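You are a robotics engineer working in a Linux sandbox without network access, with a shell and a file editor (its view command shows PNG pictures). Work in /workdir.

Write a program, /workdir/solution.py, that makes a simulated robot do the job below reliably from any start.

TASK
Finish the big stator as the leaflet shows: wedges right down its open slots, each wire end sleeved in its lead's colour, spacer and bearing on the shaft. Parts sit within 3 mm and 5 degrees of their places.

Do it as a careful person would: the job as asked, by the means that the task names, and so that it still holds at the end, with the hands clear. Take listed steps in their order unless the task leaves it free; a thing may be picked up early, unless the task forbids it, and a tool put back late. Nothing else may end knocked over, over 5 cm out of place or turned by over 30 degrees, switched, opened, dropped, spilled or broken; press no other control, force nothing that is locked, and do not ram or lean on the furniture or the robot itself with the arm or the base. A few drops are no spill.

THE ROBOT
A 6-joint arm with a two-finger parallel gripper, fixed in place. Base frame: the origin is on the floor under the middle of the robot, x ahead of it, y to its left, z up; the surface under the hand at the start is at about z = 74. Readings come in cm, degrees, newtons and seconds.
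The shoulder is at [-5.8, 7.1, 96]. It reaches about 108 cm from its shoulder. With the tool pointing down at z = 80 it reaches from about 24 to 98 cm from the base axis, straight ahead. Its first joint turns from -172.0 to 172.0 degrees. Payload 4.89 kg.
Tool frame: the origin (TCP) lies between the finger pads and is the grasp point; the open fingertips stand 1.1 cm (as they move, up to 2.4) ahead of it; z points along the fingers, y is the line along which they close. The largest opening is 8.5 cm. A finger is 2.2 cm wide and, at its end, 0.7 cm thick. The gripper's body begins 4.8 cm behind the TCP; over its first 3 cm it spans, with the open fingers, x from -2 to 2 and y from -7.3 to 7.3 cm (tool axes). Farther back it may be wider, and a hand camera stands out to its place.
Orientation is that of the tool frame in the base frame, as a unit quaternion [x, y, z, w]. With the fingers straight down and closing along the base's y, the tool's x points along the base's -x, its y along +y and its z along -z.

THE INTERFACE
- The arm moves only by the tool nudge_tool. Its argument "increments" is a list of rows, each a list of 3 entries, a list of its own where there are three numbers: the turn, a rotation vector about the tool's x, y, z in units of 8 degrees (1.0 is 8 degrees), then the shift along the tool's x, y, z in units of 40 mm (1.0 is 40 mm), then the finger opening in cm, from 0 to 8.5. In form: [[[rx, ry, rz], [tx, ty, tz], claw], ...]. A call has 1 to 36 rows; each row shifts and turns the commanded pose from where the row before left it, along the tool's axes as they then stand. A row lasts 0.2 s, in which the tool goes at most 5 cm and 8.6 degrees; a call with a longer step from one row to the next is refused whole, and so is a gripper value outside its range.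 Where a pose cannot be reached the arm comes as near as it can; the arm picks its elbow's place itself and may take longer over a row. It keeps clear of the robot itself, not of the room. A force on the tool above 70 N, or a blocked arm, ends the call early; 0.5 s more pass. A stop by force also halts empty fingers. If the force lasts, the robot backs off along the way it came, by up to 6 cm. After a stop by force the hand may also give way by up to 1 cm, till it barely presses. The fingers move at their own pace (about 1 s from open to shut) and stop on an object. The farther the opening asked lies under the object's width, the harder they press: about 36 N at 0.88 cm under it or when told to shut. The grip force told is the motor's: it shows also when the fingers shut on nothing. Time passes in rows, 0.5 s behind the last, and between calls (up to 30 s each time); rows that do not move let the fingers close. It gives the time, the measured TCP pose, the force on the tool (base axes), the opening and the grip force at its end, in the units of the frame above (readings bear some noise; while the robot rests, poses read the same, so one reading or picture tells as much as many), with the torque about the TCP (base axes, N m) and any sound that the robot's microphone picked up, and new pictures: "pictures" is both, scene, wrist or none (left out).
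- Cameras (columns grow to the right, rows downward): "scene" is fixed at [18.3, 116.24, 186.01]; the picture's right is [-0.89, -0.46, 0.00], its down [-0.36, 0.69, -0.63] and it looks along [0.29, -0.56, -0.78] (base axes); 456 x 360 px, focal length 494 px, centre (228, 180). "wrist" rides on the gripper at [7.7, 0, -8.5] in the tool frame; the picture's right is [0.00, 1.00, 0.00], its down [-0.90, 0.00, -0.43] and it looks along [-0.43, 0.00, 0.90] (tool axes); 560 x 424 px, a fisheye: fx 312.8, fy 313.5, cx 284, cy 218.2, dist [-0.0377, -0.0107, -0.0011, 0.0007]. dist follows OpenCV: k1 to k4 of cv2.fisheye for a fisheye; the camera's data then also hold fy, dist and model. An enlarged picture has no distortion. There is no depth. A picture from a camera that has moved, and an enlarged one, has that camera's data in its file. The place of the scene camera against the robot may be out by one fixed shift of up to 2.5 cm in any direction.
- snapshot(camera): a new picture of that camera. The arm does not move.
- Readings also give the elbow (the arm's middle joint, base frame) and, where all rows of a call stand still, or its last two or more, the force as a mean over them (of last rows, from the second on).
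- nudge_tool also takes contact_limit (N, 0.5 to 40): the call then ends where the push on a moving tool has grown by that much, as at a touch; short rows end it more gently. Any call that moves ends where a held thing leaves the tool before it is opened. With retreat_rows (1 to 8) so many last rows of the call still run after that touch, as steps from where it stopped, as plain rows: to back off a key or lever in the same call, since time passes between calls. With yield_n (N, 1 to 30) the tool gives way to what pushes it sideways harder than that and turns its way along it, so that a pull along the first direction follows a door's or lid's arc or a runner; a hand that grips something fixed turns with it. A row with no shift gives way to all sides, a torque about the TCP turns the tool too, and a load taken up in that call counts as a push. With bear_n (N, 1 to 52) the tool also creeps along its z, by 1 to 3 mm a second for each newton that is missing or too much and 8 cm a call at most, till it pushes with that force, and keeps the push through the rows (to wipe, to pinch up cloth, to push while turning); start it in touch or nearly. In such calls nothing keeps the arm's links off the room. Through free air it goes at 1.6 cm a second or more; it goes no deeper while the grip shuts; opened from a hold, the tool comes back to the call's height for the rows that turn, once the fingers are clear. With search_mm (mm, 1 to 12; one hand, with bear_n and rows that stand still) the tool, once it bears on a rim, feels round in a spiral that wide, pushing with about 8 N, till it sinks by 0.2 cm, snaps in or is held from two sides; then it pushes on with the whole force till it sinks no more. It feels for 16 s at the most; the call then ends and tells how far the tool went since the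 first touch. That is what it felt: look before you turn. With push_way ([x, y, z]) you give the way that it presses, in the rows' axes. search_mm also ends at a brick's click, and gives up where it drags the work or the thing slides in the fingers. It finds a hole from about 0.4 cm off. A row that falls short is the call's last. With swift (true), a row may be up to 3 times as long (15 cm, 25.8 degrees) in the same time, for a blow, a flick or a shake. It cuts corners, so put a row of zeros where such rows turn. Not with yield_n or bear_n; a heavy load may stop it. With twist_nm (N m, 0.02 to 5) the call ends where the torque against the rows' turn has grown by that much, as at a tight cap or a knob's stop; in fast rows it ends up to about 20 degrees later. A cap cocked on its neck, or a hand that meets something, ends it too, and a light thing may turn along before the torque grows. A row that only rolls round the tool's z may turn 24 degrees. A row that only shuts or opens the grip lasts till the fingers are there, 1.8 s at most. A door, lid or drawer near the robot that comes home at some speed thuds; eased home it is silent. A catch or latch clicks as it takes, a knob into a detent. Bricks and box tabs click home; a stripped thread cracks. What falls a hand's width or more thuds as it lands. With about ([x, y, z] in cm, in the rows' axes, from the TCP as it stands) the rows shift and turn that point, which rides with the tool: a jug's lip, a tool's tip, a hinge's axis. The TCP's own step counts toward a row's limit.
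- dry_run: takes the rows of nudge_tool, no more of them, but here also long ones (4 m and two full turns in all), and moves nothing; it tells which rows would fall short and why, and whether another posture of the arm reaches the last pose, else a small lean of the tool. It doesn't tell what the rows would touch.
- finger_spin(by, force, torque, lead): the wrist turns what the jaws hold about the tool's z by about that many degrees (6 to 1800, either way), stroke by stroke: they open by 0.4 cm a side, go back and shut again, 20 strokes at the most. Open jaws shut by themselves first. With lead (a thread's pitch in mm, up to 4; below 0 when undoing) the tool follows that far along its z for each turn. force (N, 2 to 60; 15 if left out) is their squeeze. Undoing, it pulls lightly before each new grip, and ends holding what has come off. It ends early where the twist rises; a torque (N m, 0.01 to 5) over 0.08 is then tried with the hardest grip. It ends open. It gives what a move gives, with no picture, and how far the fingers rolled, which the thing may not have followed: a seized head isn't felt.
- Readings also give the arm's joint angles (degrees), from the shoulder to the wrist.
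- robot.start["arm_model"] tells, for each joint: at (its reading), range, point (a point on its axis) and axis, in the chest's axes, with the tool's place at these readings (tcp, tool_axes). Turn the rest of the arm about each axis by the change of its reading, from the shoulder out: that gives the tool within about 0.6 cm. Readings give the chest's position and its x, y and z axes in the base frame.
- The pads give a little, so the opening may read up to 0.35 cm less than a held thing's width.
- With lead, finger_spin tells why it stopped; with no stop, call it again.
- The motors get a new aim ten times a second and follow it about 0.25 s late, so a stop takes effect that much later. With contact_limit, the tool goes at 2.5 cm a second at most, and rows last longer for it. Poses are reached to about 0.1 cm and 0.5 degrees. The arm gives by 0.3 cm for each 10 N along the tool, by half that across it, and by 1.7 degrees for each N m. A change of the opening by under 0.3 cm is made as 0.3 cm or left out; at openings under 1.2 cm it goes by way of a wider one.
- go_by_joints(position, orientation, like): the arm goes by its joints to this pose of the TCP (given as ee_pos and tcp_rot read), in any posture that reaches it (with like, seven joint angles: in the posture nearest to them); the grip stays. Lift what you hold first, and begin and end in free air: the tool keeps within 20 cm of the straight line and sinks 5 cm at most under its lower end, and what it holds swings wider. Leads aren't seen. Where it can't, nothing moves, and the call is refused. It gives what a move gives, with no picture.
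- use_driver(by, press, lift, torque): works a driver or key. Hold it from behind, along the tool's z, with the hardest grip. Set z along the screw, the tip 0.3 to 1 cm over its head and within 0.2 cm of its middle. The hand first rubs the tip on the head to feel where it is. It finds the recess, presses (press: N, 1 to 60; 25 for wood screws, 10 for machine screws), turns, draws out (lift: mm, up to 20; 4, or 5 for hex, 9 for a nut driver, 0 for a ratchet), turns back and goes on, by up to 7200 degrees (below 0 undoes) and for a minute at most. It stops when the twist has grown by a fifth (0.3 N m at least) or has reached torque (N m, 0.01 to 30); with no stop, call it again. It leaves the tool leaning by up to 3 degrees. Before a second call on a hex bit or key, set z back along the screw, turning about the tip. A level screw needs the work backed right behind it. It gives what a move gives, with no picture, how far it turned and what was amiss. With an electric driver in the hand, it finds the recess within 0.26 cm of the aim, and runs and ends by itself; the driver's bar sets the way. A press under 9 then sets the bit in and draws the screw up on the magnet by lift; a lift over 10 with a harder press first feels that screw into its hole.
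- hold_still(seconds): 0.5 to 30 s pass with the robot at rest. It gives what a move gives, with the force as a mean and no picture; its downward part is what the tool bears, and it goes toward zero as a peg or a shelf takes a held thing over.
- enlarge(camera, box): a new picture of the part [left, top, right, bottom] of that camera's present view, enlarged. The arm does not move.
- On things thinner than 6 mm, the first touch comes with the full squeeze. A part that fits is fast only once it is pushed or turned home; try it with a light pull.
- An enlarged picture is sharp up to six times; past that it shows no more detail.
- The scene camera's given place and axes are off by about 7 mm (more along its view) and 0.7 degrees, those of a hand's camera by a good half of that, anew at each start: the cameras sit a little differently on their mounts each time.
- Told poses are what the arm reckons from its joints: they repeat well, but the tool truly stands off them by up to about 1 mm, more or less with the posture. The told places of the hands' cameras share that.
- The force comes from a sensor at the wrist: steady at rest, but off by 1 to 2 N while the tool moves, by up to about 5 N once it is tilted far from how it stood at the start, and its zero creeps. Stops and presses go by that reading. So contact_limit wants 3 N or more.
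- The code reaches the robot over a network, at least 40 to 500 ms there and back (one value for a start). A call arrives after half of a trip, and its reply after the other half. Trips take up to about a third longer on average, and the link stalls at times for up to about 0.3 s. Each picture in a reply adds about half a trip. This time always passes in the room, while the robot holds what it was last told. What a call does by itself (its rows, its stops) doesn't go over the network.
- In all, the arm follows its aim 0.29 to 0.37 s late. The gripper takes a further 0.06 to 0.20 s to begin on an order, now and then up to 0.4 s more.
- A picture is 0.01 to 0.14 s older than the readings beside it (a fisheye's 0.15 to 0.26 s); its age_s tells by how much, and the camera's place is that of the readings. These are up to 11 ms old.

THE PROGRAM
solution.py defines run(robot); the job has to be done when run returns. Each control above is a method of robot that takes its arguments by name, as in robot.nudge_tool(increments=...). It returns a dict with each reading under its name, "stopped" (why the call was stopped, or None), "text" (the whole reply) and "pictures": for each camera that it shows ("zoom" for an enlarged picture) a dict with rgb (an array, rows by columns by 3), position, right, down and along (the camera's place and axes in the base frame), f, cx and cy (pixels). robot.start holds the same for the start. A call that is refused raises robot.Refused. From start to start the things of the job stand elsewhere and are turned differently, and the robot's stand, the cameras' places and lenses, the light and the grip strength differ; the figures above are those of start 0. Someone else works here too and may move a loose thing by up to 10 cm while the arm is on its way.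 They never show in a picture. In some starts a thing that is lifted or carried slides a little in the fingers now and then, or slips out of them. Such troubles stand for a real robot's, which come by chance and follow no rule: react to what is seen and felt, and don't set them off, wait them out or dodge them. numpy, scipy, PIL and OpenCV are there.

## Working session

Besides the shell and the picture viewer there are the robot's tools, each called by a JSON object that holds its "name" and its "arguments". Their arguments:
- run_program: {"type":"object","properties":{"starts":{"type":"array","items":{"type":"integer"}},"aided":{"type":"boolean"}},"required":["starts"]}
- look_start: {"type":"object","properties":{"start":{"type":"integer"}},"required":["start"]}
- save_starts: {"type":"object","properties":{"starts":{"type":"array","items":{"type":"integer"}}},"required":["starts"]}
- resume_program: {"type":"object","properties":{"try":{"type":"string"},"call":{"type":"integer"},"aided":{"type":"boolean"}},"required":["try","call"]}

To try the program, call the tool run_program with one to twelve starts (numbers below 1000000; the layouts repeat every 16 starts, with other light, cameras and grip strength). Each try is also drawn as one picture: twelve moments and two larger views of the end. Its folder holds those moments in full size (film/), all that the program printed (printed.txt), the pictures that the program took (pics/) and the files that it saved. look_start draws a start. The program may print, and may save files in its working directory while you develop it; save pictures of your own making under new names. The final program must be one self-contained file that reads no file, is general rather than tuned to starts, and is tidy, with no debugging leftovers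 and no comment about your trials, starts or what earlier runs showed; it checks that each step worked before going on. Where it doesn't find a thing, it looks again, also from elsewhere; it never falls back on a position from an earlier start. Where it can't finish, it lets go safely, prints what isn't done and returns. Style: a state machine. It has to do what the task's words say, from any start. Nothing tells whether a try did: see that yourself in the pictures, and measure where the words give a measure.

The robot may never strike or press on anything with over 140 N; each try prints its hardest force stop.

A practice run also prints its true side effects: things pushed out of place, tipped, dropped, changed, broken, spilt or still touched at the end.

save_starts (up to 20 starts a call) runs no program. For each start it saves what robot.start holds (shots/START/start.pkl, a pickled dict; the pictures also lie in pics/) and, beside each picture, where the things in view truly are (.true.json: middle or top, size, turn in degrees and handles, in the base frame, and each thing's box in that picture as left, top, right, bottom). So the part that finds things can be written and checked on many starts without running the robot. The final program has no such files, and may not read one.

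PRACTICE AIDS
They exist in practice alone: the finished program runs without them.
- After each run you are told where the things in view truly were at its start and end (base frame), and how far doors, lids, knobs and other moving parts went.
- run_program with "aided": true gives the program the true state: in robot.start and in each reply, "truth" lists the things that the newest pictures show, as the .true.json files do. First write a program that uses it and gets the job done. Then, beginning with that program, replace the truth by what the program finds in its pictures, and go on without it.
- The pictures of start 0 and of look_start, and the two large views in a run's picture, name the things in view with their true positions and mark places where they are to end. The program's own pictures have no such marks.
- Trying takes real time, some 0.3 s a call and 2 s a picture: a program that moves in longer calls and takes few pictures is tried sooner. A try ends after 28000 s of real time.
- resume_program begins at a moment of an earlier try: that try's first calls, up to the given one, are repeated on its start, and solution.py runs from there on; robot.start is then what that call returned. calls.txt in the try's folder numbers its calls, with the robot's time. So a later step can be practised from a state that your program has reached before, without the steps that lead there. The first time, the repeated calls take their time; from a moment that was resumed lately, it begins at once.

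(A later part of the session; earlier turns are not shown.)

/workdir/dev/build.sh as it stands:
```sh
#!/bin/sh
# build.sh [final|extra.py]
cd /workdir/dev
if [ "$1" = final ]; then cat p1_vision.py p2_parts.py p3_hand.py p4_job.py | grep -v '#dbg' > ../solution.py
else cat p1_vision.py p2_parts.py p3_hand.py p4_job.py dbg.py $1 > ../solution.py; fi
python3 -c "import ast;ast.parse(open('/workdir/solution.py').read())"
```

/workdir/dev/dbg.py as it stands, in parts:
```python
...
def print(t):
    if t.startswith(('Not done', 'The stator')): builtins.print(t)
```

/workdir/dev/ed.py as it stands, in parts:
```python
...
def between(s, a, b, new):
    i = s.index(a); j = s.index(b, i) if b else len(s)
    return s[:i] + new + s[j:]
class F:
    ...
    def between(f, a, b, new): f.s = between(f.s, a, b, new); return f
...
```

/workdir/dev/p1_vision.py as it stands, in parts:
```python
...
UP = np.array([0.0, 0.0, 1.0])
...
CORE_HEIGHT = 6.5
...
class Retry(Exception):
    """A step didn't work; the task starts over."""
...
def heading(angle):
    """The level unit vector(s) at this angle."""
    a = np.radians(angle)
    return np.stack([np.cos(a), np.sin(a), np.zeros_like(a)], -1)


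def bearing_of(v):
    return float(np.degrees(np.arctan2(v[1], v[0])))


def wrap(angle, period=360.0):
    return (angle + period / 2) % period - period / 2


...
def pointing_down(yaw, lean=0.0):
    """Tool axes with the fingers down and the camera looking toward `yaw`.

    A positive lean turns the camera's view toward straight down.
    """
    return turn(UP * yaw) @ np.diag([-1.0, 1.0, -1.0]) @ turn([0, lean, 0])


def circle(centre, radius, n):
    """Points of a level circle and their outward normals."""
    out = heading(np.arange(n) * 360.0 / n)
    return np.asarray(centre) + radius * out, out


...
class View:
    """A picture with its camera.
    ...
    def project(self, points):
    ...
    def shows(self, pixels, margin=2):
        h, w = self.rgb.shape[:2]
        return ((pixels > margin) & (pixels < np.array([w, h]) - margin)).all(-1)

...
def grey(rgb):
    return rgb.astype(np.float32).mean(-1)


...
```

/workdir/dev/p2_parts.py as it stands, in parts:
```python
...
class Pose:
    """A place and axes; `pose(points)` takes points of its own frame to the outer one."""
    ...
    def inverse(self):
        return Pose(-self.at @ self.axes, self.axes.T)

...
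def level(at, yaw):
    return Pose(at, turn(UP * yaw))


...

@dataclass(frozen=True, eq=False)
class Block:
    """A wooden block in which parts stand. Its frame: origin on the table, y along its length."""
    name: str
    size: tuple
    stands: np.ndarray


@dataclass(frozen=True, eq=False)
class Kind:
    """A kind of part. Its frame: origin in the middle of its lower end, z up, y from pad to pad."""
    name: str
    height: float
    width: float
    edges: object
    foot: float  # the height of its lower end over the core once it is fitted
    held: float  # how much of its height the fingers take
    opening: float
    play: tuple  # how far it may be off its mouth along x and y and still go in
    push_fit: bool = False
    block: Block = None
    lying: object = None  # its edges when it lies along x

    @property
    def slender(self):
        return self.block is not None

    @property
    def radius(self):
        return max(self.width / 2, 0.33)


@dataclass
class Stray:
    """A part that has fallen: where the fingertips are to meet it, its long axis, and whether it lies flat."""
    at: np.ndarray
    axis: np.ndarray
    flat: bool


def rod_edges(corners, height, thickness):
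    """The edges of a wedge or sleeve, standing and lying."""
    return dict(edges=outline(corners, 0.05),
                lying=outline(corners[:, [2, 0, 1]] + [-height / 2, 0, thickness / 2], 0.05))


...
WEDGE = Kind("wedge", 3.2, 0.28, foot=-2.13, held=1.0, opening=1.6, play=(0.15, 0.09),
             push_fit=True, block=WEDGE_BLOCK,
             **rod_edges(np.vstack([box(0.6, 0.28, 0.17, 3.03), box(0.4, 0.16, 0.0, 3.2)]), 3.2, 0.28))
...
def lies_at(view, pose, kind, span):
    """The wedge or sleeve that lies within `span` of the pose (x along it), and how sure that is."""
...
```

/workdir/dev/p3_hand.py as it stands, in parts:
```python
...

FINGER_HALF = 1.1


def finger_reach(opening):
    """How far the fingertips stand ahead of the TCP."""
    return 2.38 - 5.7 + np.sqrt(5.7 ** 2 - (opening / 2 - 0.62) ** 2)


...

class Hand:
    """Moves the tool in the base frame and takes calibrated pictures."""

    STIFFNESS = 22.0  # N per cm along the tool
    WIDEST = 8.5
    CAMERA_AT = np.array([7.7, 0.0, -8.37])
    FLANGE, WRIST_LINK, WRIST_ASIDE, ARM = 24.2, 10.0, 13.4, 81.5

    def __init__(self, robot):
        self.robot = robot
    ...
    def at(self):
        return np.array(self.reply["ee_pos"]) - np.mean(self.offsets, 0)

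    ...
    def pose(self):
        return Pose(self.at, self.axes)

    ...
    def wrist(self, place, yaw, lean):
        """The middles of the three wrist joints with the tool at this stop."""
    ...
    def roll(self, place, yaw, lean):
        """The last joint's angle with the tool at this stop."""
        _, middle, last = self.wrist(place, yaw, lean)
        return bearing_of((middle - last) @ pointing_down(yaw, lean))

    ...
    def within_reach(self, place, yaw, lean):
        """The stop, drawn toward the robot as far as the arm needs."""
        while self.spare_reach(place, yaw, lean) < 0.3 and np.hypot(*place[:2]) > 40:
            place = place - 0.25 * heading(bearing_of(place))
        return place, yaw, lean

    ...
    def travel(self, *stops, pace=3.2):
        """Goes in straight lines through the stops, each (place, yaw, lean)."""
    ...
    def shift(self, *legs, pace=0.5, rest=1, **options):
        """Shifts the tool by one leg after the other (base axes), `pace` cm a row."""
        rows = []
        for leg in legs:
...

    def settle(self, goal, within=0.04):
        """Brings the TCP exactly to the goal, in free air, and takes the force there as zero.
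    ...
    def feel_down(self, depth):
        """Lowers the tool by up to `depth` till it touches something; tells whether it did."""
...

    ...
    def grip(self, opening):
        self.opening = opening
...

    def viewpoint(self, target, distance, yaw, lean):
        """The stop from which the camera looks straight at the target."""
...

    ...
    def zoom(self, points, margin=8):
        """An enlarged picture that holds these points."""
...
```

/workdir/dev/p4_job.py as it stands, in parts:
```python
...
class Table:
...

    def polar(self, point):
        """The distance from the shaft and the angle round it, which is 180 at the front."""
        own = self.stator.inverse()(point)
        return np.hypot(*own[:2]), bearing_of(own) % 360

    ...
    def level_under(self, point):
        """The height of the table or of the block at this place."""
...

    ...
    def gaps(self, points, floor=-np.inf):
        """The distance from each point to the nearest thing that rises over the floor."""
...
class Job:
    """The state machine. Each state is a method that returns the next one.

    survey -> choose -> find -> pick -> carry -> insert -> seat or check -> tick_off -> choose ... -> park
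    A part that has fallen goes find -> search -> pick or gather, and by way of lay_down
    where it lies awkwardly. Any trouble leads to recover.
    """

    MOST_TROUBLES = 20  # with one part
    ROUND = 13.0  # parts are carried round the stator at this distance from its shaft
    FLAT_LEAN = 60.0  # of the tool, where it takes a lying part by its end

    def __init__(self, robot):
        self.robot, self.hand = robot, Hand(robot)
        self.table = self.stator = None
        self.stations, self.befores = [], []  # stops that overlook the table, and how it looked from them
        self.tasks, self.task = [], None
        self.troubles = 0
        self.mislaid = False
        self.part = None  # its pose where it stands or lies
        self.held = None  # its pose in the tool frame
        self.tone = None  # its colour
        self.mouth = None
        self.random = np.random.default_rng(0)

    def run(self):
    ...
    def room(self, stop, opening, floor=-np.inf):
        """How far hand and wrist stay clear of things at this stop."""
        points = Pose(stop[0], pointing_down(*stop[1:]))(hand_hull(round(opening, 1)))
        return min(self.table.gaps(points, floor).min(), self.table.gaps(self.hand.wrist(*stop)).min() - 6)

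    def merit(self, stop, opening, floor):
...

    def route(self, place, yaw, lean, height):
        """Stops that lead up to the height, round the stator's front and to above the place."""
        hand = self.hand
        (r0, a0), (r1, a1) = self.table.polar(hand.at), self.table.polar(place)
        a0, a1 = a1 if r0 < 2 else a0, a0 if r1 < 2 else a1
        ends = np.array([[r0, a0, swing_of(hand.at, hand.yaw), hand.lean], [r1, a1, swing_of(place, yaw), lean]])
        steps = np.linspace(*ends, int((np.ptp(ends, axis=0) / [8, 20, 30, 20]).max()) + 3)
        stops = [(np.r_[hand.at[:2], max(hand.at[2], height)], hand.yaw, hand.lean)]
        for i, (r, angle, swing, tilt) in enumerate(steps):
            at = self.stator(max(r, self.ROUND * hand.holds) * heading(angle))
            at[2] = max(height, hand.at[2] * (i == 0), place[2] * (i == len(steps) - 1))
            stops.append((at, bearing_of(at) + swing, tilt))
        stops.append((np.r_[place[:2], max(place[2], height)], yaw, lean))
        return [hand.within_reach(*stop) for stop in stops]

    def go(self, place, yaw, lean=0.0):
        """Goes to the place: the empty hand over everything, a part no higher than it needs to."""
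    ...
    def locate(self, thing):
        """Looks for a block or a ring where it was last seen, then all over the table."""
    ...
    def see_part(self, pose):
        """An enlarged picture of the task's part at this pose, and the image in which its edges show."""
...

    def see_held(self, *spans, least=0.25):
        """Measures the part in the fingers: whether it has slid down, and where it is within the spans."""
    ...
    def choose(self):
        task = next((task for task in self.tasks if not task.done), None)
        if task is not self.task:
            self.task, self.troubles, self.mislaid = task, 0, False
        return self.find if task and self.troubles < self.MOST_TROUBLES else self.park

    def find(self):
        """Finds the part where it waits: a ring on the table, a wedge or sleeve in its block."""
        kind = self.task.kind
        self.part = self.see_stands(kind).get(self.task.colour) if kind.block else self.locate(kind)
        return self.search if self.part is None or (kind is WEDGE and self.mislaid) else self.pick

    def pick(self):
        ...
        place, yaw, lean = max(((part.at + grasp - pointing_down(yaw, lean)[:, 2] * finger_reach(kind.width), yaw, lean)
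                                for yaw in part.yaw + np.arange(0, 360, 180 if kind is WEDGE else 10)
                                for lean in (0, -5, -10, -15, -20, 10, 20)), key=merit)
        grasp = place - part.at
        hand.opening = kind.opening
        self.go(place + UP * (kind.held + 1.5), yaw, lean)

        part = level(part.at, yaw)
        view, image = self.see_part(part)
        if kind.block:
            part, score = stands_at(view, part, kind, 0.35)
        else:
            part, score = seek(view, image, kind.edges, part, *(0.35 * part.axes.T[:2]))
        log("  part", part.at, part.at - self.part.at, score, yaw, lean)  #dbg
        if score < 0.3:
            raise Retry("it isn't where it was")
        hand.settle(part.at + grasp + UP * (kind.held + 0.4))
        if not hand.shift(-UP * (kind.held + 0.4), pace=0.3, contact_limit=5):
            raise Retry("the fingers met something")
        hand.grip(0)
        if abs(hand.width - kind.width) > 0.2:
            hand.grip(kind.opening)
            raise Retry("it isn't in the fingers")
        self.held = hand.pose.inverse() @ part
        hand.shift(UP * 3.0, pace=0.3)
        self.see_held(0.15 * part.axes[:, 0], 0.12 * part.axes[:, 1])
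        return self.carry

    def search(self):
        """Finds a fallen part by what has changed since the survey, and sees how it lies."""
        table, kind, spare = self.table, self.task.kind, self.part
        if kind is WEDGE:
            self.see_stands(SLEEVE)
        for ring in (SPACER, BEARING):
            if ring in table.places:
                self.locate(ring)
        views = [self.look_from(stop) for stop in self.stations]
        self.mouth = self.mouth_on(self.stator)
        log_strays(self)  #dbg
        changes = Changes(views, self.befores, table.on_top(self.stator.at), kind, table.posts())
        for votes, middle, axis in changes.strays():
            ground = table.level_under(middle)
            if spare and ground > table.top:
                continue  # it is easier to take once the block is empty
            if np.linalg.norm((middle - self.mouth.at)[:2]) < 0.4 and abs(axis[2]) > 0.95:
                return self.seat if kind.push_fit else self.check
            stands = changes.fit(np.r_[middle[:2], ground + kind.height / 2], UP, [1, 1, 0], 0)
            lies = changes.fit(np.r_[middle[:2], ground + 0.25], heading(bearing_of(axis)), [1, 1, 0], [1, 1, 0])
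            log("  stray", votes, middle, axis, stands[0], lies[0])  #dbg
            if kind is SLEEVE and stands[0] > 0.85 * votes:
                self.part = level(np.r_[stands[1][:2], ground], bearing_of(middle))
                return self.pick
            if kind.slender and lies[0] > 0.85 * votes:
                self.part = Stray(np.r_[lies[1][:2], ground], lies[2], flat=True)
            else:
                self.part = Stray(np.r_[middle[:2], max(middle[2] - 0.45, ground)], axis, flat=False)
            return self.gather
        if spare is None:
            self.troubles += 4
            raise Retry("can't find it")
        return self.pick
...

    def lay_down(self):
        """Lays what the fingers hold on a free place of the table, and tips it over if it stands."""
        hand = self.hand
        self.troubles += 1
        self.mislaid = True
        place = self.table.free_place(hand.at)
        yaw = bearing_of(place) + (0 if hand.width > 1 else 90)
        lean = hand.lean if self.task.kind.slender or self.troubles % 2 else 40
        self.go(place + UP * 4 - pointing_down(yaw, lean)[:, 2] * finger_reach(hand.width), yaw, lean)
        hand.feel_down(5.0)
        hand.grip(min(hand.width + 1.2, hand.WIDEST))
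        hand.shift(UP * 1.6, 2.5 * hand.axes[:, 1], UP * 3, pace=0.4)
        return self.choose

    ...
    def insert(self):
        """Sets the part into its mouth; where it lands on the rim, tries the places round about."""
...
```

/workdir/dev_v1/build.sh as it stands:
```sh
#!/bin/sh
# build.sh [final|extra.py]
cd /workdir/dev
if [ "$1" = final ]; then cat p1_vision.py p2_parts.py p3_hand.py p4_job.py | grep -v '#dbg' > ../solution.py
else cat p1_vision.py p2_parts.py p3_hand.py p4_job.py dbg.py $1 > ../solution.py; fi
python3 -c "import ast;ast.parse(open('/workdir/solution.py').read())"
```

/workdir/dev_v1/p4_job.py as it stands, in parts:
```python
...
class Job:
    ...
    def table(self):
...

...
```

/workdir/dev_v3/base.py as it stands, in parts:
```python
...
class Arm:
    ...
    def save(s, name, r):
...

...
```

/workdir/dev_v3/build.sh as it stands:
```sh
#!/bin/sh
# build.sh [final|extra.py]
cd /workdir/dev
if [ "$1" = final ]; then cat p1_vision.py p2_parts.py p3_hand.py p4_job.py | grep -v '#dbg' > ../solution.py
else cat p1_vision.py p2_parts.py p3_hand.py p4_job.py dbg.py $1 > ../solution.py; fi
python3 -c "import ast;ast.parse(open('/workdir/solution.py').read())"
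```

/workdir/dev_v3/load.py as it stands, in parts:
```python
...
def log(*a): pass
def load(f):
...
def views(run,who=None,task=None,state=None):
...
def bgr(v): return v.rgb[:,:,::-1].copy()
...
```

```bash
cd /workdir && rm -rf dev_v4 && cp -r dev dev_v4 && cat > /tmp/e.py <<'EOF'
import sys
sys.path.insert(0,'/workdir/dev'); from ed import *
with F('p2') as f:
    f.between('@dataclass\nclass Stray:', 'def rod_edges', '')
with F('p3') as f:
    f.sub('class Hand:\n', '''@dataclass
class Grasp:
    """A way to take a part, given in a level frame at the part. With no opening, it drags the part."""
    at: np.ndarray
    yaw: float
    lean: float
    opening: float
    liking: float

    def stop(self, part):
        return part(self.at), part.yaw + self.yaw, self.lean


def standing_grasps(kind):
    """The ways to take a standing part by its top."""
    for yaw in range(0, 360, 180 if kind is WEDGE else 10):
        askew = abs(wrap(yaw, 180)) * kind.slender
        for lean in (0, -5, -10, -15, -20, 10, 20):
            for aside in (0, -0.6, 0.6) if kind.slender else (0,):
                tip = pointing_down(yaw, lean) @ [aside, 0, finger_reach(kind.width)]
                yield Grasp(UP * (kind.height - kind.held) - tip, yaw, lean, kind.opening,
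                            -0.04 * abs(lean) - 0.02 * askew - abs(aside))


def fallen_grasps(kind, extent, flat, on_table):
    """The ways to take a fallen part that reaches `extent` to either side along x."""
    def grasp(ahead, yaw, lean, opening, liking):
        corner = [-np.sign(lean) * (FINGER_HALF - 0.5 * (0 < opening and lean < FLAT_LEAN)), 0, finger_reach(opening)]
        return Grasp(ahead - pointing_down(yaw, lean) @ corner, yaw, lean, opening, liking)

    long = extent > 0.6
    for yaw in range(0, 360, 180 if long else 20):
        if flat:
            yield grasp((extent - 0.7) * heading(yaw), yaw, FLAT_LEAN, 1.8, 0.9)
        for lean in (0, -15, 15, -30, 30, 45):
            for ahead in np.linspace(-1, 1, 5) * (extent - 0.3 + 0.7 * (lean == 0)) if long else [0]:
                for opening, liking in ((kind.width + 1.4, 0.0), (kind.width + 0.8, -0.5)):
                    yield grasp(ahead * heading(yaw), yaw, lean, opening, liking - 0.15 * abs(ahead) - 0.018 * abs(lean))
            if extent > 1.4:
                yield grasp(0, yaw + 90, lean, kind.height + 1.0, -1.5 - 0.018 * abs(lean))
    for yaw in range(0, 360, 30) if on_table else ():
        for lean in (0, 15, 30, 45):
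            for ahead in (-0.6 * extent, 0, 0.6 * extent):
                yield grasp(ahead * heading(0), yaw, lean, 0, -0.6 - 0.15 * abs(ahead) - 0.01 * lean)


class Hand:
''')
    f.sub('FINGER_HALF = 1.1\n', 'FINGER_HALF = 1.1\nFLAT_LEAN = 60.0  # of the tool, where it takes a lying part by its end\n')
with F('p4') as f:
    f.sub('''    def polar(self, point):''', '''    def forget(self, kind, place):
        """Notes that no part of this kind waits at the place."""
        self.places.pop(kind, None)
        if kind.block in self.places:
            stands = self.places[kind.block](kind.block.stands)
            self.standing[kind.block] &= np.linalg.norm(stands - place, axis=1) > 0.5

    def polar(self, point):''')
    f.sub('''    FLAT_LEAN = 60.0  # of the tool, where it takes a lying part by its end\n''', '')
    f.sub('''        self.held = None  # its pose in the tool frame''', '''        self.grasp, self.failed = None, []  # how it is to be taken, and the stops at which that didn't work
        self.held = None  # its pose in the tool frame''')
    f.sub('''        self.random = np.random.default_rng(0)\n''', '')
    f.sub('''        return min(self.table.gaps(points, floor).min(), self.table.gaps(self.hand.wrist(*stop)).min() - 6)
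''', '''        wrist = self.hand.wrist(*stop)
        return min(self.table.gaps(points, floor).min(), self.table.gaps(wrist).min() - 6,
                   wrist[:, 2].min() - self.table.top - 8.3)
''')
    f.sub('''    def route(self, place, yaw, lean, height):''', '''    def best_grasp(self, part, grasps, floor):
        """The grasp with the most room and liking, shunning those that have failed, and its merit."""
        best = (-np.inf, None, None)
        for grasp in sorted(grasps, key=lambda grasp: -grasp.liking):
            if grasp.liking + 1.5 < best[0]:
                break
            stop = grasp.stop(part)
            merit = self.merit(stop, grasp.opening, floor)
            shunned = sum(np.linalg.norm(stop[0] - place) < 0.8 and abs(wrap(stop[1] - yaw)) < 25
                          for place, yaw, _ in self.failed)
            worth = merit + grasp.liking - 0.7 * shunned if merit > 0.15 else merit - 9
            best = max(best, (worth, grasp, merit), key=lambda entry: entry[0])
        log("  grasp", best[1].at, best[1].yaw, best[1].lean, best[1].opening, "merit", best[2])  #dbg
        return best[1:]

    def route(self, place, yaw, lean, height):''')
    f.sub('''            self.task, self.troubles, self.mislaid = task, 0, False''', '''            self.task, self.troubles, self.mislaid, self.failed = task, 0, False, []''')
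    f.between('''        return self.search if self.part is None or (kind is WEDGE and self.mislaid)''', '''        view, image = self.see_part(part)
        if kind.block:
            part, score = stands_at''', '''        if self.part and len(self.failed) > 1 and self.troubles % 2:  # it may only seem to stand there
            self.table.forget(kind, self.part.at)
            return self.search
        return self.search if self.part is None or (kind is WEDGE and self.mislaid) else self.pick

    def pick(self):
        """Takes the standing part by its top."""
        hand, kind, part = self.hand, self.task.kind, self.part
        self.table.forget(kind, part.at)
        grasp, _ = self.best_grasp(part, standing_grasps(kind), part.at[2] + kind.height - kind.held)
        place, yaw, lean = grasp.stop(part)
        self.failed.append((place, yaw, lean))
        hand.opening = grasp.opening
        self.go(place + UP * (kind.held + 1.5), yaw, lean)

        part = level(part.at, yaw)
''')
    f.sub('''        hand.settle(part.at + grasp + UP * (kind.held + 0.4))''', '''        hand.settle(place + part.at - self.part.at + UP * (kind.held + 0.4))''')
    f.sub('''        self.held = hand.pose.inverse() @ part
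''', '''        self.held, self.failed = hand.pose.inverse() @ part, []
''')
    f.sub('''            if ring in table.places:
                self.locate(ring)''', '''            if ring in table.places and ring is not kind:
                self.locate(ring)''')
    f.sub('''            if spare and ground > table.top:
                continue  # it is easier to take once the block is empty
''', '')
    f.between('''            if kind.slender and lies[0] > 0.85 * votes:''', '''    def lay_down(self):''', '''            flat = kind.slender and lies[0] > 0.85 * votes
            middle, axis = lies[1:] if flat else (middle, axis)
            part = level(np.r_[middle[:2], max(middle[2] - 0.45, ground)], bearing_of(axis))
            extent = kind.height / 2 * np.hypot(*axis[:2]) * kind.slender
            grasps = fallen_grasps(kind, extent, flat, flat and ground == table.top)
            self.grasp, merit = self.best_grasp(part, grasps, part.at[2] + 0.8)
            can_wait = spare and kind is WEDGE and middle[2] < self.stator.at[2] - 1
            if merit > (1.0 if can_wait else -0.15):
                self.part = part
                return self.gather
        if spare is None:
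            self.troubles += 4
            raise Retry("can't find it, or can't get at it")
        return self.pick

    def gather(self):
        """Takes up a fallen part: by its end with the tool laid over, else as there is room."""
        hand, kind, part, grasp = self.hand, self.task.kind, self.part, self.grasp
        place, yaw, lean = grasp.stop(part)
        self.failed.append((place, yaw, lean))
        hand.opening = grasp.opening
        self.go(place - 3 * pointing_down(yaw, lean / 2)[:, 2], yaw, lean)
        if kind.slender and part.at[2] == self.table.level_under(part.at):
            seen, score = lies_at(hand.zoom(circle(part.at, 3.0, 12)[0]), part, kind, 0.45)
            log("  lies", seen.at - part.at, wrap(seen.yaw - part.yaw), score)  #dbg
            part = seen if score > 0.3 else part
        place, yaw, lean = grasp.stop(part)
        hand.travel((place + UP * 1.5, yaw, lean))
        hand.settle(place + UP * 1.2, 0.08)
        hand.feel_down(1.9)
        sunk = UP * (hand.at[2] - place[2])
        log("  touched", sunk[2], hand.push)  #dbg
        if grasp.opening == 0:
            return self.drag
        hand.grip(0)

        along, side = heading(hand.yaw), heading(hand.yaw + 90)
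        on_edge = hand.width < 0.44
        axes = np.stack([-UP, side, along] if on_edge else [side, UP, along], 1)
        middle = part.at + sunk + UP * (0.3 if on_edge else kind.width / 2)
        self.held = hand.pose.inverse() @ Pose(middle - along * kind.height / 2, axes)
        if hand.width < 0.2 or not hand.shift(UP * 1.5, pace=0.3, contact_limit=12):
            hand.grip(grasp.opening)
            raise Retry("it isn't in the fingers")
        self.failed = []
        hand.shift(-2 * pointing_down(yaw, lean / 2)[:, 2])
        if lean < FLAT_LEAN:
            return self.lay_down
        self.see_held(0.3 * along, 0.15 * side, least=0.5)
        return self.carry

    def drag(self):
        """Draws the part on which the shut fingertips rest out into the open."""
        hand = self.hand
        self.troubles += 1

        def openness(way):
            path = np.outer([0.5, 1, 2, 3, 4, 5], way)
            rooms = [self.room((hand.at + step, hand.yaw, hand.lean), 0) for step in path]
            return np.minimum(self.table.gaps(self.part.at + path), 5).sum() + 10 * np.minimum(rooms, 1).sum()

        way = max(heading(np.arange(0.0, 360, 20)), key=openness)
        hand.shift(5 * way, pace=0.3)
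        log("  dragged", way, hand.push)  #dbg
        hand.shift(UP * 3)
        return self.choose

''')
EOF
python3 /tmp/e.py && sh dev/build.sh && cat dev/load.py; ls runs | tail -8
```

```text
import pickle,sys,glob,os,time
exec(''.join(open('/workdir/dev/'+f).read() for f in ('p1_vision.py','p2_parts.py','p3_hand.py')))
sys.path.insert(0,'/workdir/dev'); from mont import mont
np.set_printoptions(precision=2,suppress=True,linewidth=200)
def log(*a): pass
def load(f):
    d=pickle.load(open(f,'rb')); d['pic']['rgb']=cv2.imdecode(d['png'],1)[:,:,::-1].copy()
    v=View(d['pic'],d['mount']); v.d=d; v.who=d['who']; v.ctx={k:(Pose(*x) if isinstance(x,tuple) else x) for k,x in d['ctx'].items()}
    v.tool=Pose(d.get('at',d['last']['ee_pos']),Rotation.from_quat(d['last']['tcp_rot']).as_matrix()); v.name=f
    return v
def views(run,who=None,task=None,state=None):
    for f in sorted(glob.glob(run+'/v*.pkl')):
        d=pickle.load(open(f,'rb'))
        if (who is None or d['who'] in who) and (task is None or task in (d['ctx'].get('task') or '')) and (state is None or d['ctx'].get('state') in state): yield load(f)
def bgr(v): return v.rgb[:,:,::-1].copy()
def dots(im,px,c=(0,0,255),r=1):
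    for u in np.reshape(px,(-1,2)): cv2.circle(im,(int((u[0]-.5)*16),int((u[1]-.5)*16)),r*16,c,-1,cv2.LINE_AA,4)
def label(im,t): cv2.putText(im,t,(4,16),0,.55,(0,0,0),3); cv2.putText(im,t,(4,16),0,.55,(255,255,255),1); return im
026_start35
026_start36
026_start37
026_start38
027_start28
027_start30
027_start35
027_start37
```

```bash
cd /workdir && cat > dev/t31.py <<'EOF'
exec(open('/workdir/dev/load.py').read())
vs=[v for v in views('runs/026_start35',who=['look_from'],state=['survey'])]
print(len(vs))
m=np.mean([grey(v.rgb) for v in vs],0); s=np.std([grey(v.rgb) for v in vs],0)
mask=(s<14)&(m<90)
mask=cv2.morphologyEx(mask.astype(np.uint8),cv2.MORPH_CLOSE,np.ones((9,9)))
mask=cv2.morphologyEx(mask,cv2.MORPH_OPEN,np.ones((5,5)))
np.save('data/fmask.npy',mask)
cv2.imwrite('m.png',np.hstack([bgr(vs[3]),np.dstack([mask*255]*3)]))
import json
for k in range(16):
    f=glob.glob(f'shots/{k}/**/*scene*.true.json',recursive=True)
    if not f: continue
    T=json.load(open(f[0])); T=T if isinstance(T,list) else T.get('things',T)
    o=[]
    for t in T:
        if t['name'] in('stator',) or 'leaflet' in t['name'] or 'block' in t['name'] or t['name'] in ('spacer','bearing'): o.append((t['name'][:7],np.round(t.get('centre',t.get('top')))[:2].astype(int).tolist()))
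    print(k,o)
EOF
python3 dev/t31.py
```

```text
8
0 []
1 [('sleeve ', [67, 2])]
2 [('sleeve ', [54, 12])]
3 [('sleeve ', [49, 12])]
4 [('sleeve ', [54, 10])]
5 []
6 [('slotted', [59, 66])]
7 []
8 [('sleeve ', [58, 6])]
9 []
10 [('slotted', [45, 56]), ('sleeve ', [71, 16])]
11 [('sleeve ', [46, -34])]
12 [('sleeve ', [68, 19])]
13 [('sleeve ', [62, 20])]
14 [('sleeve ', [58, 18])]
15 [('sleeve ', [48, 25])]
```

View /workdir/m.png

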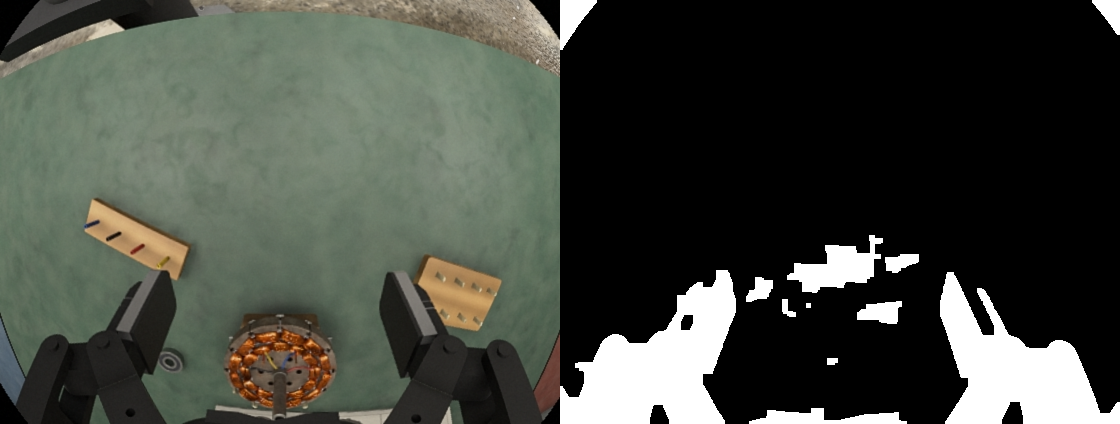

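```bash
cd /workdir && grep -h "^calibrated" runs/0{18,19,20,21,22}_*/log.txt 2>/dev/null | awk '{print}' | cut -c1-45 | awk 'NR%2==0' | head -30; cat > dev/t32.py <<'EOF'
exec(open('/workdir/dev/load.py').read())
mask=np.load('data/fmask.npy'); mask[200:350,178:375]=0; mask[350:380,200:360]=0
mask=cv2.dilate(mask,np.ones((7,7)))
vs=[v for v in views('runs/026_start35',who=['look_from'],state=['survey'])]
v0=vs[0]; cam=v0.tool.inverse()@Pose(v0.told_at,v0.told_axes)
def station(x,y,yaw,lean,d=38):
    ax=pointing_down(yaw,lean); at=np.array([x,y,-6.5])-ax@cam(UP*d)
    c=Pose(at,ax)@cam
    return View(dict(v0.picture,position=c.at,right=c.axes[:,0],down=c.axes[:,1],along=c.axes[:,2])),at
g=np.arange(-34,34.1,0.25); X,Y=np.meshgrid(g[g<14],g,indexing='ij'); P=np.stack([X,Y,np.full(X.shape,-6.25)],-1)
def vis(v):
    px=v.project(P); ok=v.shows(px,4); i=np.clip(px.astype(int),0,[559,423]); ok&=mask[i[...,1],i[...,0]]==0
    for z,R in((-2.4,7),(-1.2,7),(0,7),(.7,6.2)):
        q=P+(v.at-P)*((z-P[...,2:])/(v.at[2]-P[...,2:])); ok&=np.hypot(q[...,0],q[...,1])>R
    for z in (-6,-5,-4,-3):
        q=P+(v.at-P)*((z-P[...,2:])/(v.at[2]-P[...,2:])); ok&=abs(q[...,:2]).max(-1)>5.1
    d=np.linalg.norm(P-v.at,axis=-1)
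    return ok*np.clip(36/d,0,1)**1.5
OLD=[(-2,-16,60,0),(-2,-22,0,15),(-6,-6,-40,-10),(-18,0,0,15),(-6,6,40,-10),(-2,24,0,15),(-2,18,-60,0),(1,0,0,25)]
def draw(S):
    c=sum(vis(station(*s)[0]) for s in S)
    im=cv2.applyColorMap(np.clip(c*255/8,0,255).astype(np.uint8),cv2.COLORMAP_JET)[::-1,::-1]
    return cv2.resize(im,None,fx=2,fy=2,interpolation=0),c
if __name__=='__main__':
    r=np.hypot(X,Y); free=abs(P[...,:2]).max(-1)>5.5
    W=free*(X<11)*np.where(r<12,3,np.where(r<27,1,.3))*np.where(X>5,.5,1)
    C=[(x,y,yaw,lean) for x in(-18,-12,-6,0,6) for y in(0,6,12,18,24) for yaw in range(-120,121,30) for lean in(-10,0,10,20)]
    C=[c for c in C if station(*c)[1][0]<7]
    V={c:vis(station(*c)[0]).astype(np.float32)[::2,::2] for c in C}; Wd=W[::2,::2]
    def cost(t): return (Wd*np.maximum(5.0-t,0)**2).sum()/Wd.sum()
    rng=np.random.default_rng(0)
    for n in (5,6):
        S=[C[i] for i in rng.choice(len(C),n)]
        for it in range(4):
            for k in range(n):
                base=sum(V[s]+V[s][:,::-1] for i,s in enumerate(S) if i!=k)
                S[k]=min(C,key=lambda c:cost(base+V[c]+V[c][:,::-1]))
        print(n,cost(sum(V[s]+V[s][:,::-1] for s in S)),[(s,station(*s)[1].round().tolist()) for s in S])
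        if n==5: S5=S
    print('old',cost(draw(OLD)[1][::2,::2]))
    sym=lambda S:S+[(x,-y,-a,l) for x,y,a,l in S]
    cv2.imwrite('m.png',np.hstack([draw(OLD)[0],draw(sym(S5))[0],draw(sym(S))[0]]))
EOF
python3 dev/t32.py
```

```text
calibrated [64.45 46.39 80.35 -0.06] [-0.27 -
calibrated [69.54 31.5  80.49 -0.06] [-0.1   
calibrated [ 64.56  31.35  80.45 359.96] [-0.
calibrated [64.44 46.39 80.27 -0.04] [-0.28 -
calibrated [ 69.54  31.51  80.46 359.95] [-0.
calibrated [69.57 41.54 80.39  0.05] [-0.38 -
calibrated [64.48 36.39 80.31 -0.04] [-0.34  
calibrated [69.53 31.5  80.44 -0.02] [-0.1   
calibrated [ 64.62 -23.45  80.61  -0.05] [-0.
calibrated [69.46 36.47 80.42  0.05] [ 0.33  
calibrated [64.62 46.52 80.48  0.05] [-0.17  
calibrated [64.44 36.48 80.41  0.01] [-0.11 -
calibrated [64.5  41.43 80.5   0.11] [ 0.06 -
calibrated [64.32 46.58 80.48 -0.06] [-0.23 -
5 0.08670718875079668 [((0, 0, 120, -10), [6.0, -11.0, 18.0]), ((0, 6, -120, -10), [6.0, 17.0, 18.0]), ((0, 0, 60, -10), [-6.0, -11.0, 18.0]), ((-12, 12, -90, -10), [-12.0, 25.0, 18.0]), ((-18, 6, -30, -10), [-29.0, 12.0, 18.0])]
6 0.007888494810057848 [((0, 6, -120, -10), [6.0, 17.0, 18.0]), ((0, 0, 120, -10), [6.0, -11.0, 18.0]), ((-12, 18, -120, -10), [-6.0, 29.0, 18.0]), ((-18, 12, -90, 0), [-18.0, 21.0, 19.0]), ((0, 12, -90, -10), [0.0, 25.0, 18.0]), ((-6, 0, 60, -10), [-12.0, -11.0, 18.0])]
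old 1.175606600240167
```

View /workdir/m.png

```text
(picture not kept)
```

```bash
cd /workdir && cat > dev/t33.py <<'EOF'
__name__='x'
exec(open('/workdir/dev/t32.py').read())
h=Hand.__new__(Hand); h.base=np.array([6.0,0,96.0])
S=[(0,-6,120,-10),(0,0,120,-10),(0,0,60,-10),(-12,-12,90,-10),(-18,-6,30,-10),(1,0,0,25),(-18,6,-30,-10),(-12,12,-90,-10),(0,0,-60,-10),(0,0,-120,-10),(0,6,-120,-10)]
ims=[]
for st in ([69.5,41.5,80.4],[64.5,46.4,80.4],[64.6,-23.5,80.4]):
    c=0; o=[]
    for s in S:
        at=station(*s)[1]+st; p=h.within_reach(at,s[2],s[3])[0]
        o.append((round(np.linalg.norm(p-at)),round(h.roll(p,s[2],s[3]))))
        C=Pose(p-st,pointing_down(s[2],s[3]))@cam
        c=c+vis(View(dict(v0.picture,position=C.at,right=C.axes[:,0],down=C.axes[:,1],along=C.axes[:,2])))
    print(o)
    ims.append(cv2.resize(cv2.applyColorMap(np.clip(c*255/8,0,255).astype(np.uint8),cv2.COLORMAP_JET)[::-1,::-1],None,fx=1.5,fy=1.5,interpolation=0))
cv2.imwrite('m.png',np.hstack(ims))
EOF
python3 dev/t33.py; grep -n "self.stations" dev/p4_job.py
```

```text
[(0, 115), (0, 110), (0, 46), (0, 91), (0, 8), (3, -17), (0, -79), (0, -136), (0, -96), (4, -150), (8, -153)]
[(0, 110), (0, 105), (0, 40), (0, 85), (0, -2), (1, -21), (0, -85), (1, -140), (0, -101), (4, -154), (8, -157)]
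[(0, 163), (0, 160), (0, 110), (0, 150), (0, 103), (0, 26), (0, 18), (0, -80), (0, -35), (0, -101), (0, -107)]
116:        self.stations, self.befores = [], []  # stops that overlook the table, and how it looked from them
346:        self.stations = [hand.viewpoint(self.stator([x, y, -CORE_HEIGHT]), 38, self.stator.yaw + yaw, lean)
349:        self.befores = [self.look_from(stop) for stop in self.stations]
409:        views = [self.look_from(stop) for stop in self.stations]
```

View /workdir/m.png

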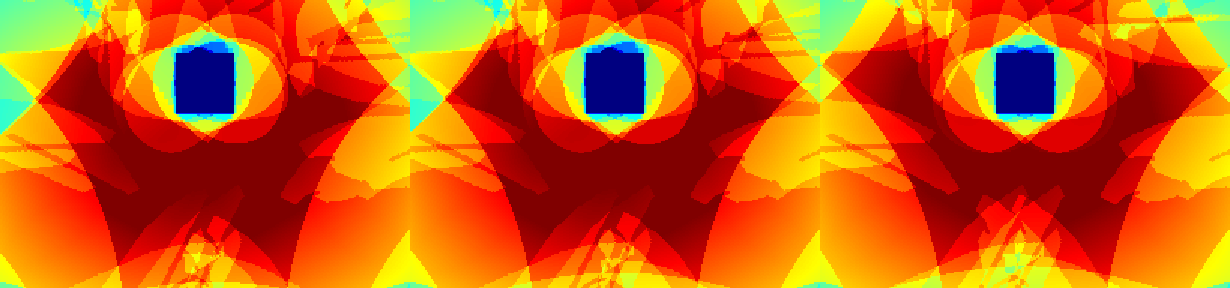

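```bash
cd /workdir && cat > /tmp/e.py <<'EOF'
import sys
sys.path.insert(0,'/workdir/dev'); from ed import *
with F('p4') as f:
    f.between('''        self.stations = [hand.viewpoint(''','''        self.befores = [''','''        sides = np.array([(0, 0, 120), (0, -6, 120), (-12, -12, 90), (0, 0, 60), (-18, -6, 30)])
        sights = [(*side, -10) for side in sides] + [(1, 0, 0, 25)] + [(*side, -10) for side in sides[::-1] * [1, -1, -1]]
        self.stations = [hand.viewpoint(self.stator([x, y, -CORE_HEIGHT]), 38, self.stator.yaw + yaw, lean)
                         for x, y, yaw, lean in sights]
''')
EOF
python3 /tmp/e.py && cat > dev/x9.py <<'EOF'

# ---- harness: drops slender parts near the stand and forces a drag first
_carry = Job.carry; _H = dict(n={}, rng=np.random.default_rng(3), force=False)
def carry(self):
    hand = self.hand; rng = _H['rng']
    if self.task.name in _H['n'] or not self.task.kind.slender: return _carry(self)
    _H['n'][self.task.name] = 1
    tip = (hand.pose @ self.held).at
    a = rng.uniform(80, 280)
    at = self.stator(rng.uniform(8.8, 9.5) * heading(a)); at[2] = self.stator.at[2] - 1.0
    self.go(at + hand.at - tip + 3 * UP, a + 90 if a < 180 else a - 270, 0)
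    hand.shift(-3 * UP)
    log('  DROP', at, list(self.table.polar(at)))
    v = -heading(a) * 0.3
    hand.opening = hand.width + 0.6
    hand.shift(v * 2, pace=0.31, rest=4); hand.grip(0)
    _H['force'] = True
    raise Retry('dropped')
Job.carry = carry
_fg = fallen_grasps
def fallen_grasps(*a):
    for g in _fg(*a):
        if g.opening == 0 and _H['force']: g.liking += 3
        yield g
_drag = Job.drag
def drag(self):
    _H['force'] = False
    return _drag(self)
Job.drag = drag
EOF
sh dev/build.sh x9.py
```

```text
(no output)
```

{"name": "run_program", "arguments": {"starts": [35,30], "aided": true}}

```text
start 35: the program ran to its end; ended at 5230 s after 2670 calls; force stops 0; side effects: none; picture: runs/028_start35/film.png
truly, at the start (base frame, cm): red sleeve middle [49.9, 13.8, 77.3], turned -114.0 degrees; blue sleeve middle [46.8, 6.8, 77.3], turned -114.0 degrees; yellow sleeve middle [51.4, 17.2, 77.3], turned -114.0 degrees; black sleeve middle [48.3, 10.3, 77.3], turned -114.0 degrees; brass spacer middle [72.8, 4.7, 74.5], turned -86.0 degrees; sealed bearing middle [68.5, 14.8, 74.6], turned -49.0 degrees; big unfinished stator middle [64.5, 31.5, 82.1], turned -90.0 degrees; slotted wedge block middle [57.8, 57.1, 74.8], turned -107.0 degrees; sleeve peg block middle [49.1, 12.0, 75.5], turned -114.0 degrees
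truly, at the end (base frame, cm): slot wedge middle [58.0, 31.5, 79.9], turned 180.0 degrees; slot wedge middle [58.9, 34.8, 79.9], turned -30.0 degrees; slot wedge middle [61.2, 25.8, 79.9], turned 60.0 degrees; slot wedge middle [67.9, 37.2, 79.9], turned 60.0 degrees; slot wedge middle [64.6, 38.1, 79.9], turned -90.0 degrees; slot wedge middle [58.8, 28.2, 79.9], turned 30.0 degrees; red sleeve middle [63.4, 35.6, 82.9], turned -53.0 degrees; blue sleeve middle [60.7, 33.3, 82.9], turned 138.0 degrees; yellow sleeve middle [60.8, 29.7, 82.9], turned -141.0 degrees; black sleeve middle [63.5, 27.4, 82.9], turned -96.0 degrees; sealed bearing middle [64.6, 31.5, 83.4], turned -44.0 degrees; big unfinished stator middle [64.6, 31.5, 82.1], turned -90.0 degrees; sleeve peg block middle [49.1, 12.0, 75.5], turned -114.0 degrees; slotted wedge block middle [57.8, 57.1, 74.8], turned -107.0 degrees; stator leaflet middle [88.8, 41.1, 87.3], turned -94.0 degrees
The stator is finished.

start 30: the program ran to its end; ended at 5485 s after 2254 calls; force stops 0; side effects: none; picture: runs/028_start30/film.png
truly, at the start (base frame, cm): red sleeve middle [56.6, 19.6, 77.3], turned -59.0 degrees; blue sleeve middle [60.5, 13.1, 77.3], turned -59.0 degrees; yellow sleeve middle [54.7, 22.9, 77.3], turned -59.0 degrees; black sleeve middle [58.5, 16.3, 77.3], turned -59.0 degrees; brass spacer middle [72.0, 25.4, 74.5], turned -25.0 degrees; sealed bearing middle [73.8, 12.0, 74.6], turned 102.0 degrees
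truly, at the end (base frame, cm): slot wedge middle [64.5, 43.1, 79.9], turned -90.0 degrees; slot wedge middle [58.8, 39.7, 79.9], turned 150.0 degrees; slot wedge middle [57.9, 36.4, 79.9], turned 0.0 degrees; slot wedge middle [67.8, 42.2, 79.9], turned -120.0 degrees; slot wedge middle [58.8, 33.1, 79.9], turned -149.0 degrees; slot wedge middle [61.3, 30.7, 79.9], turned -120.0 degrees; red sleeve middle [63.4, 40.5, 82.9], turned 120.0 degrees; blue sleeve middle [60.7, 38.3, 82.9], turned -47.0 degrees; yellow sleeve middle [60.6, 34.7, 82.9], turned -173.0 degrees; black sleeve middle [63.5, 32.3, 82.9], turned -100.0 degrees; brass spacer middle [64.5, 36.5, 82.2], turned -113.0 degrees; sealed bearing middle [64.5, 36.5, 83.4], turned 105.0 degrees; big unfinished stator middle [64.5, 36.5, 82.1], turned -90.0 degrees; sleeve peg block middle [57.6, 18.0, 75.5], turned -59.0 degrees; slotted wedge block middle [59.7, 62.7, 74.8], turned -122.0 degrees; stator leaflet middle [90.3, 41.3, 87.3], turned -92.0 degrees
The stator is finished.
```

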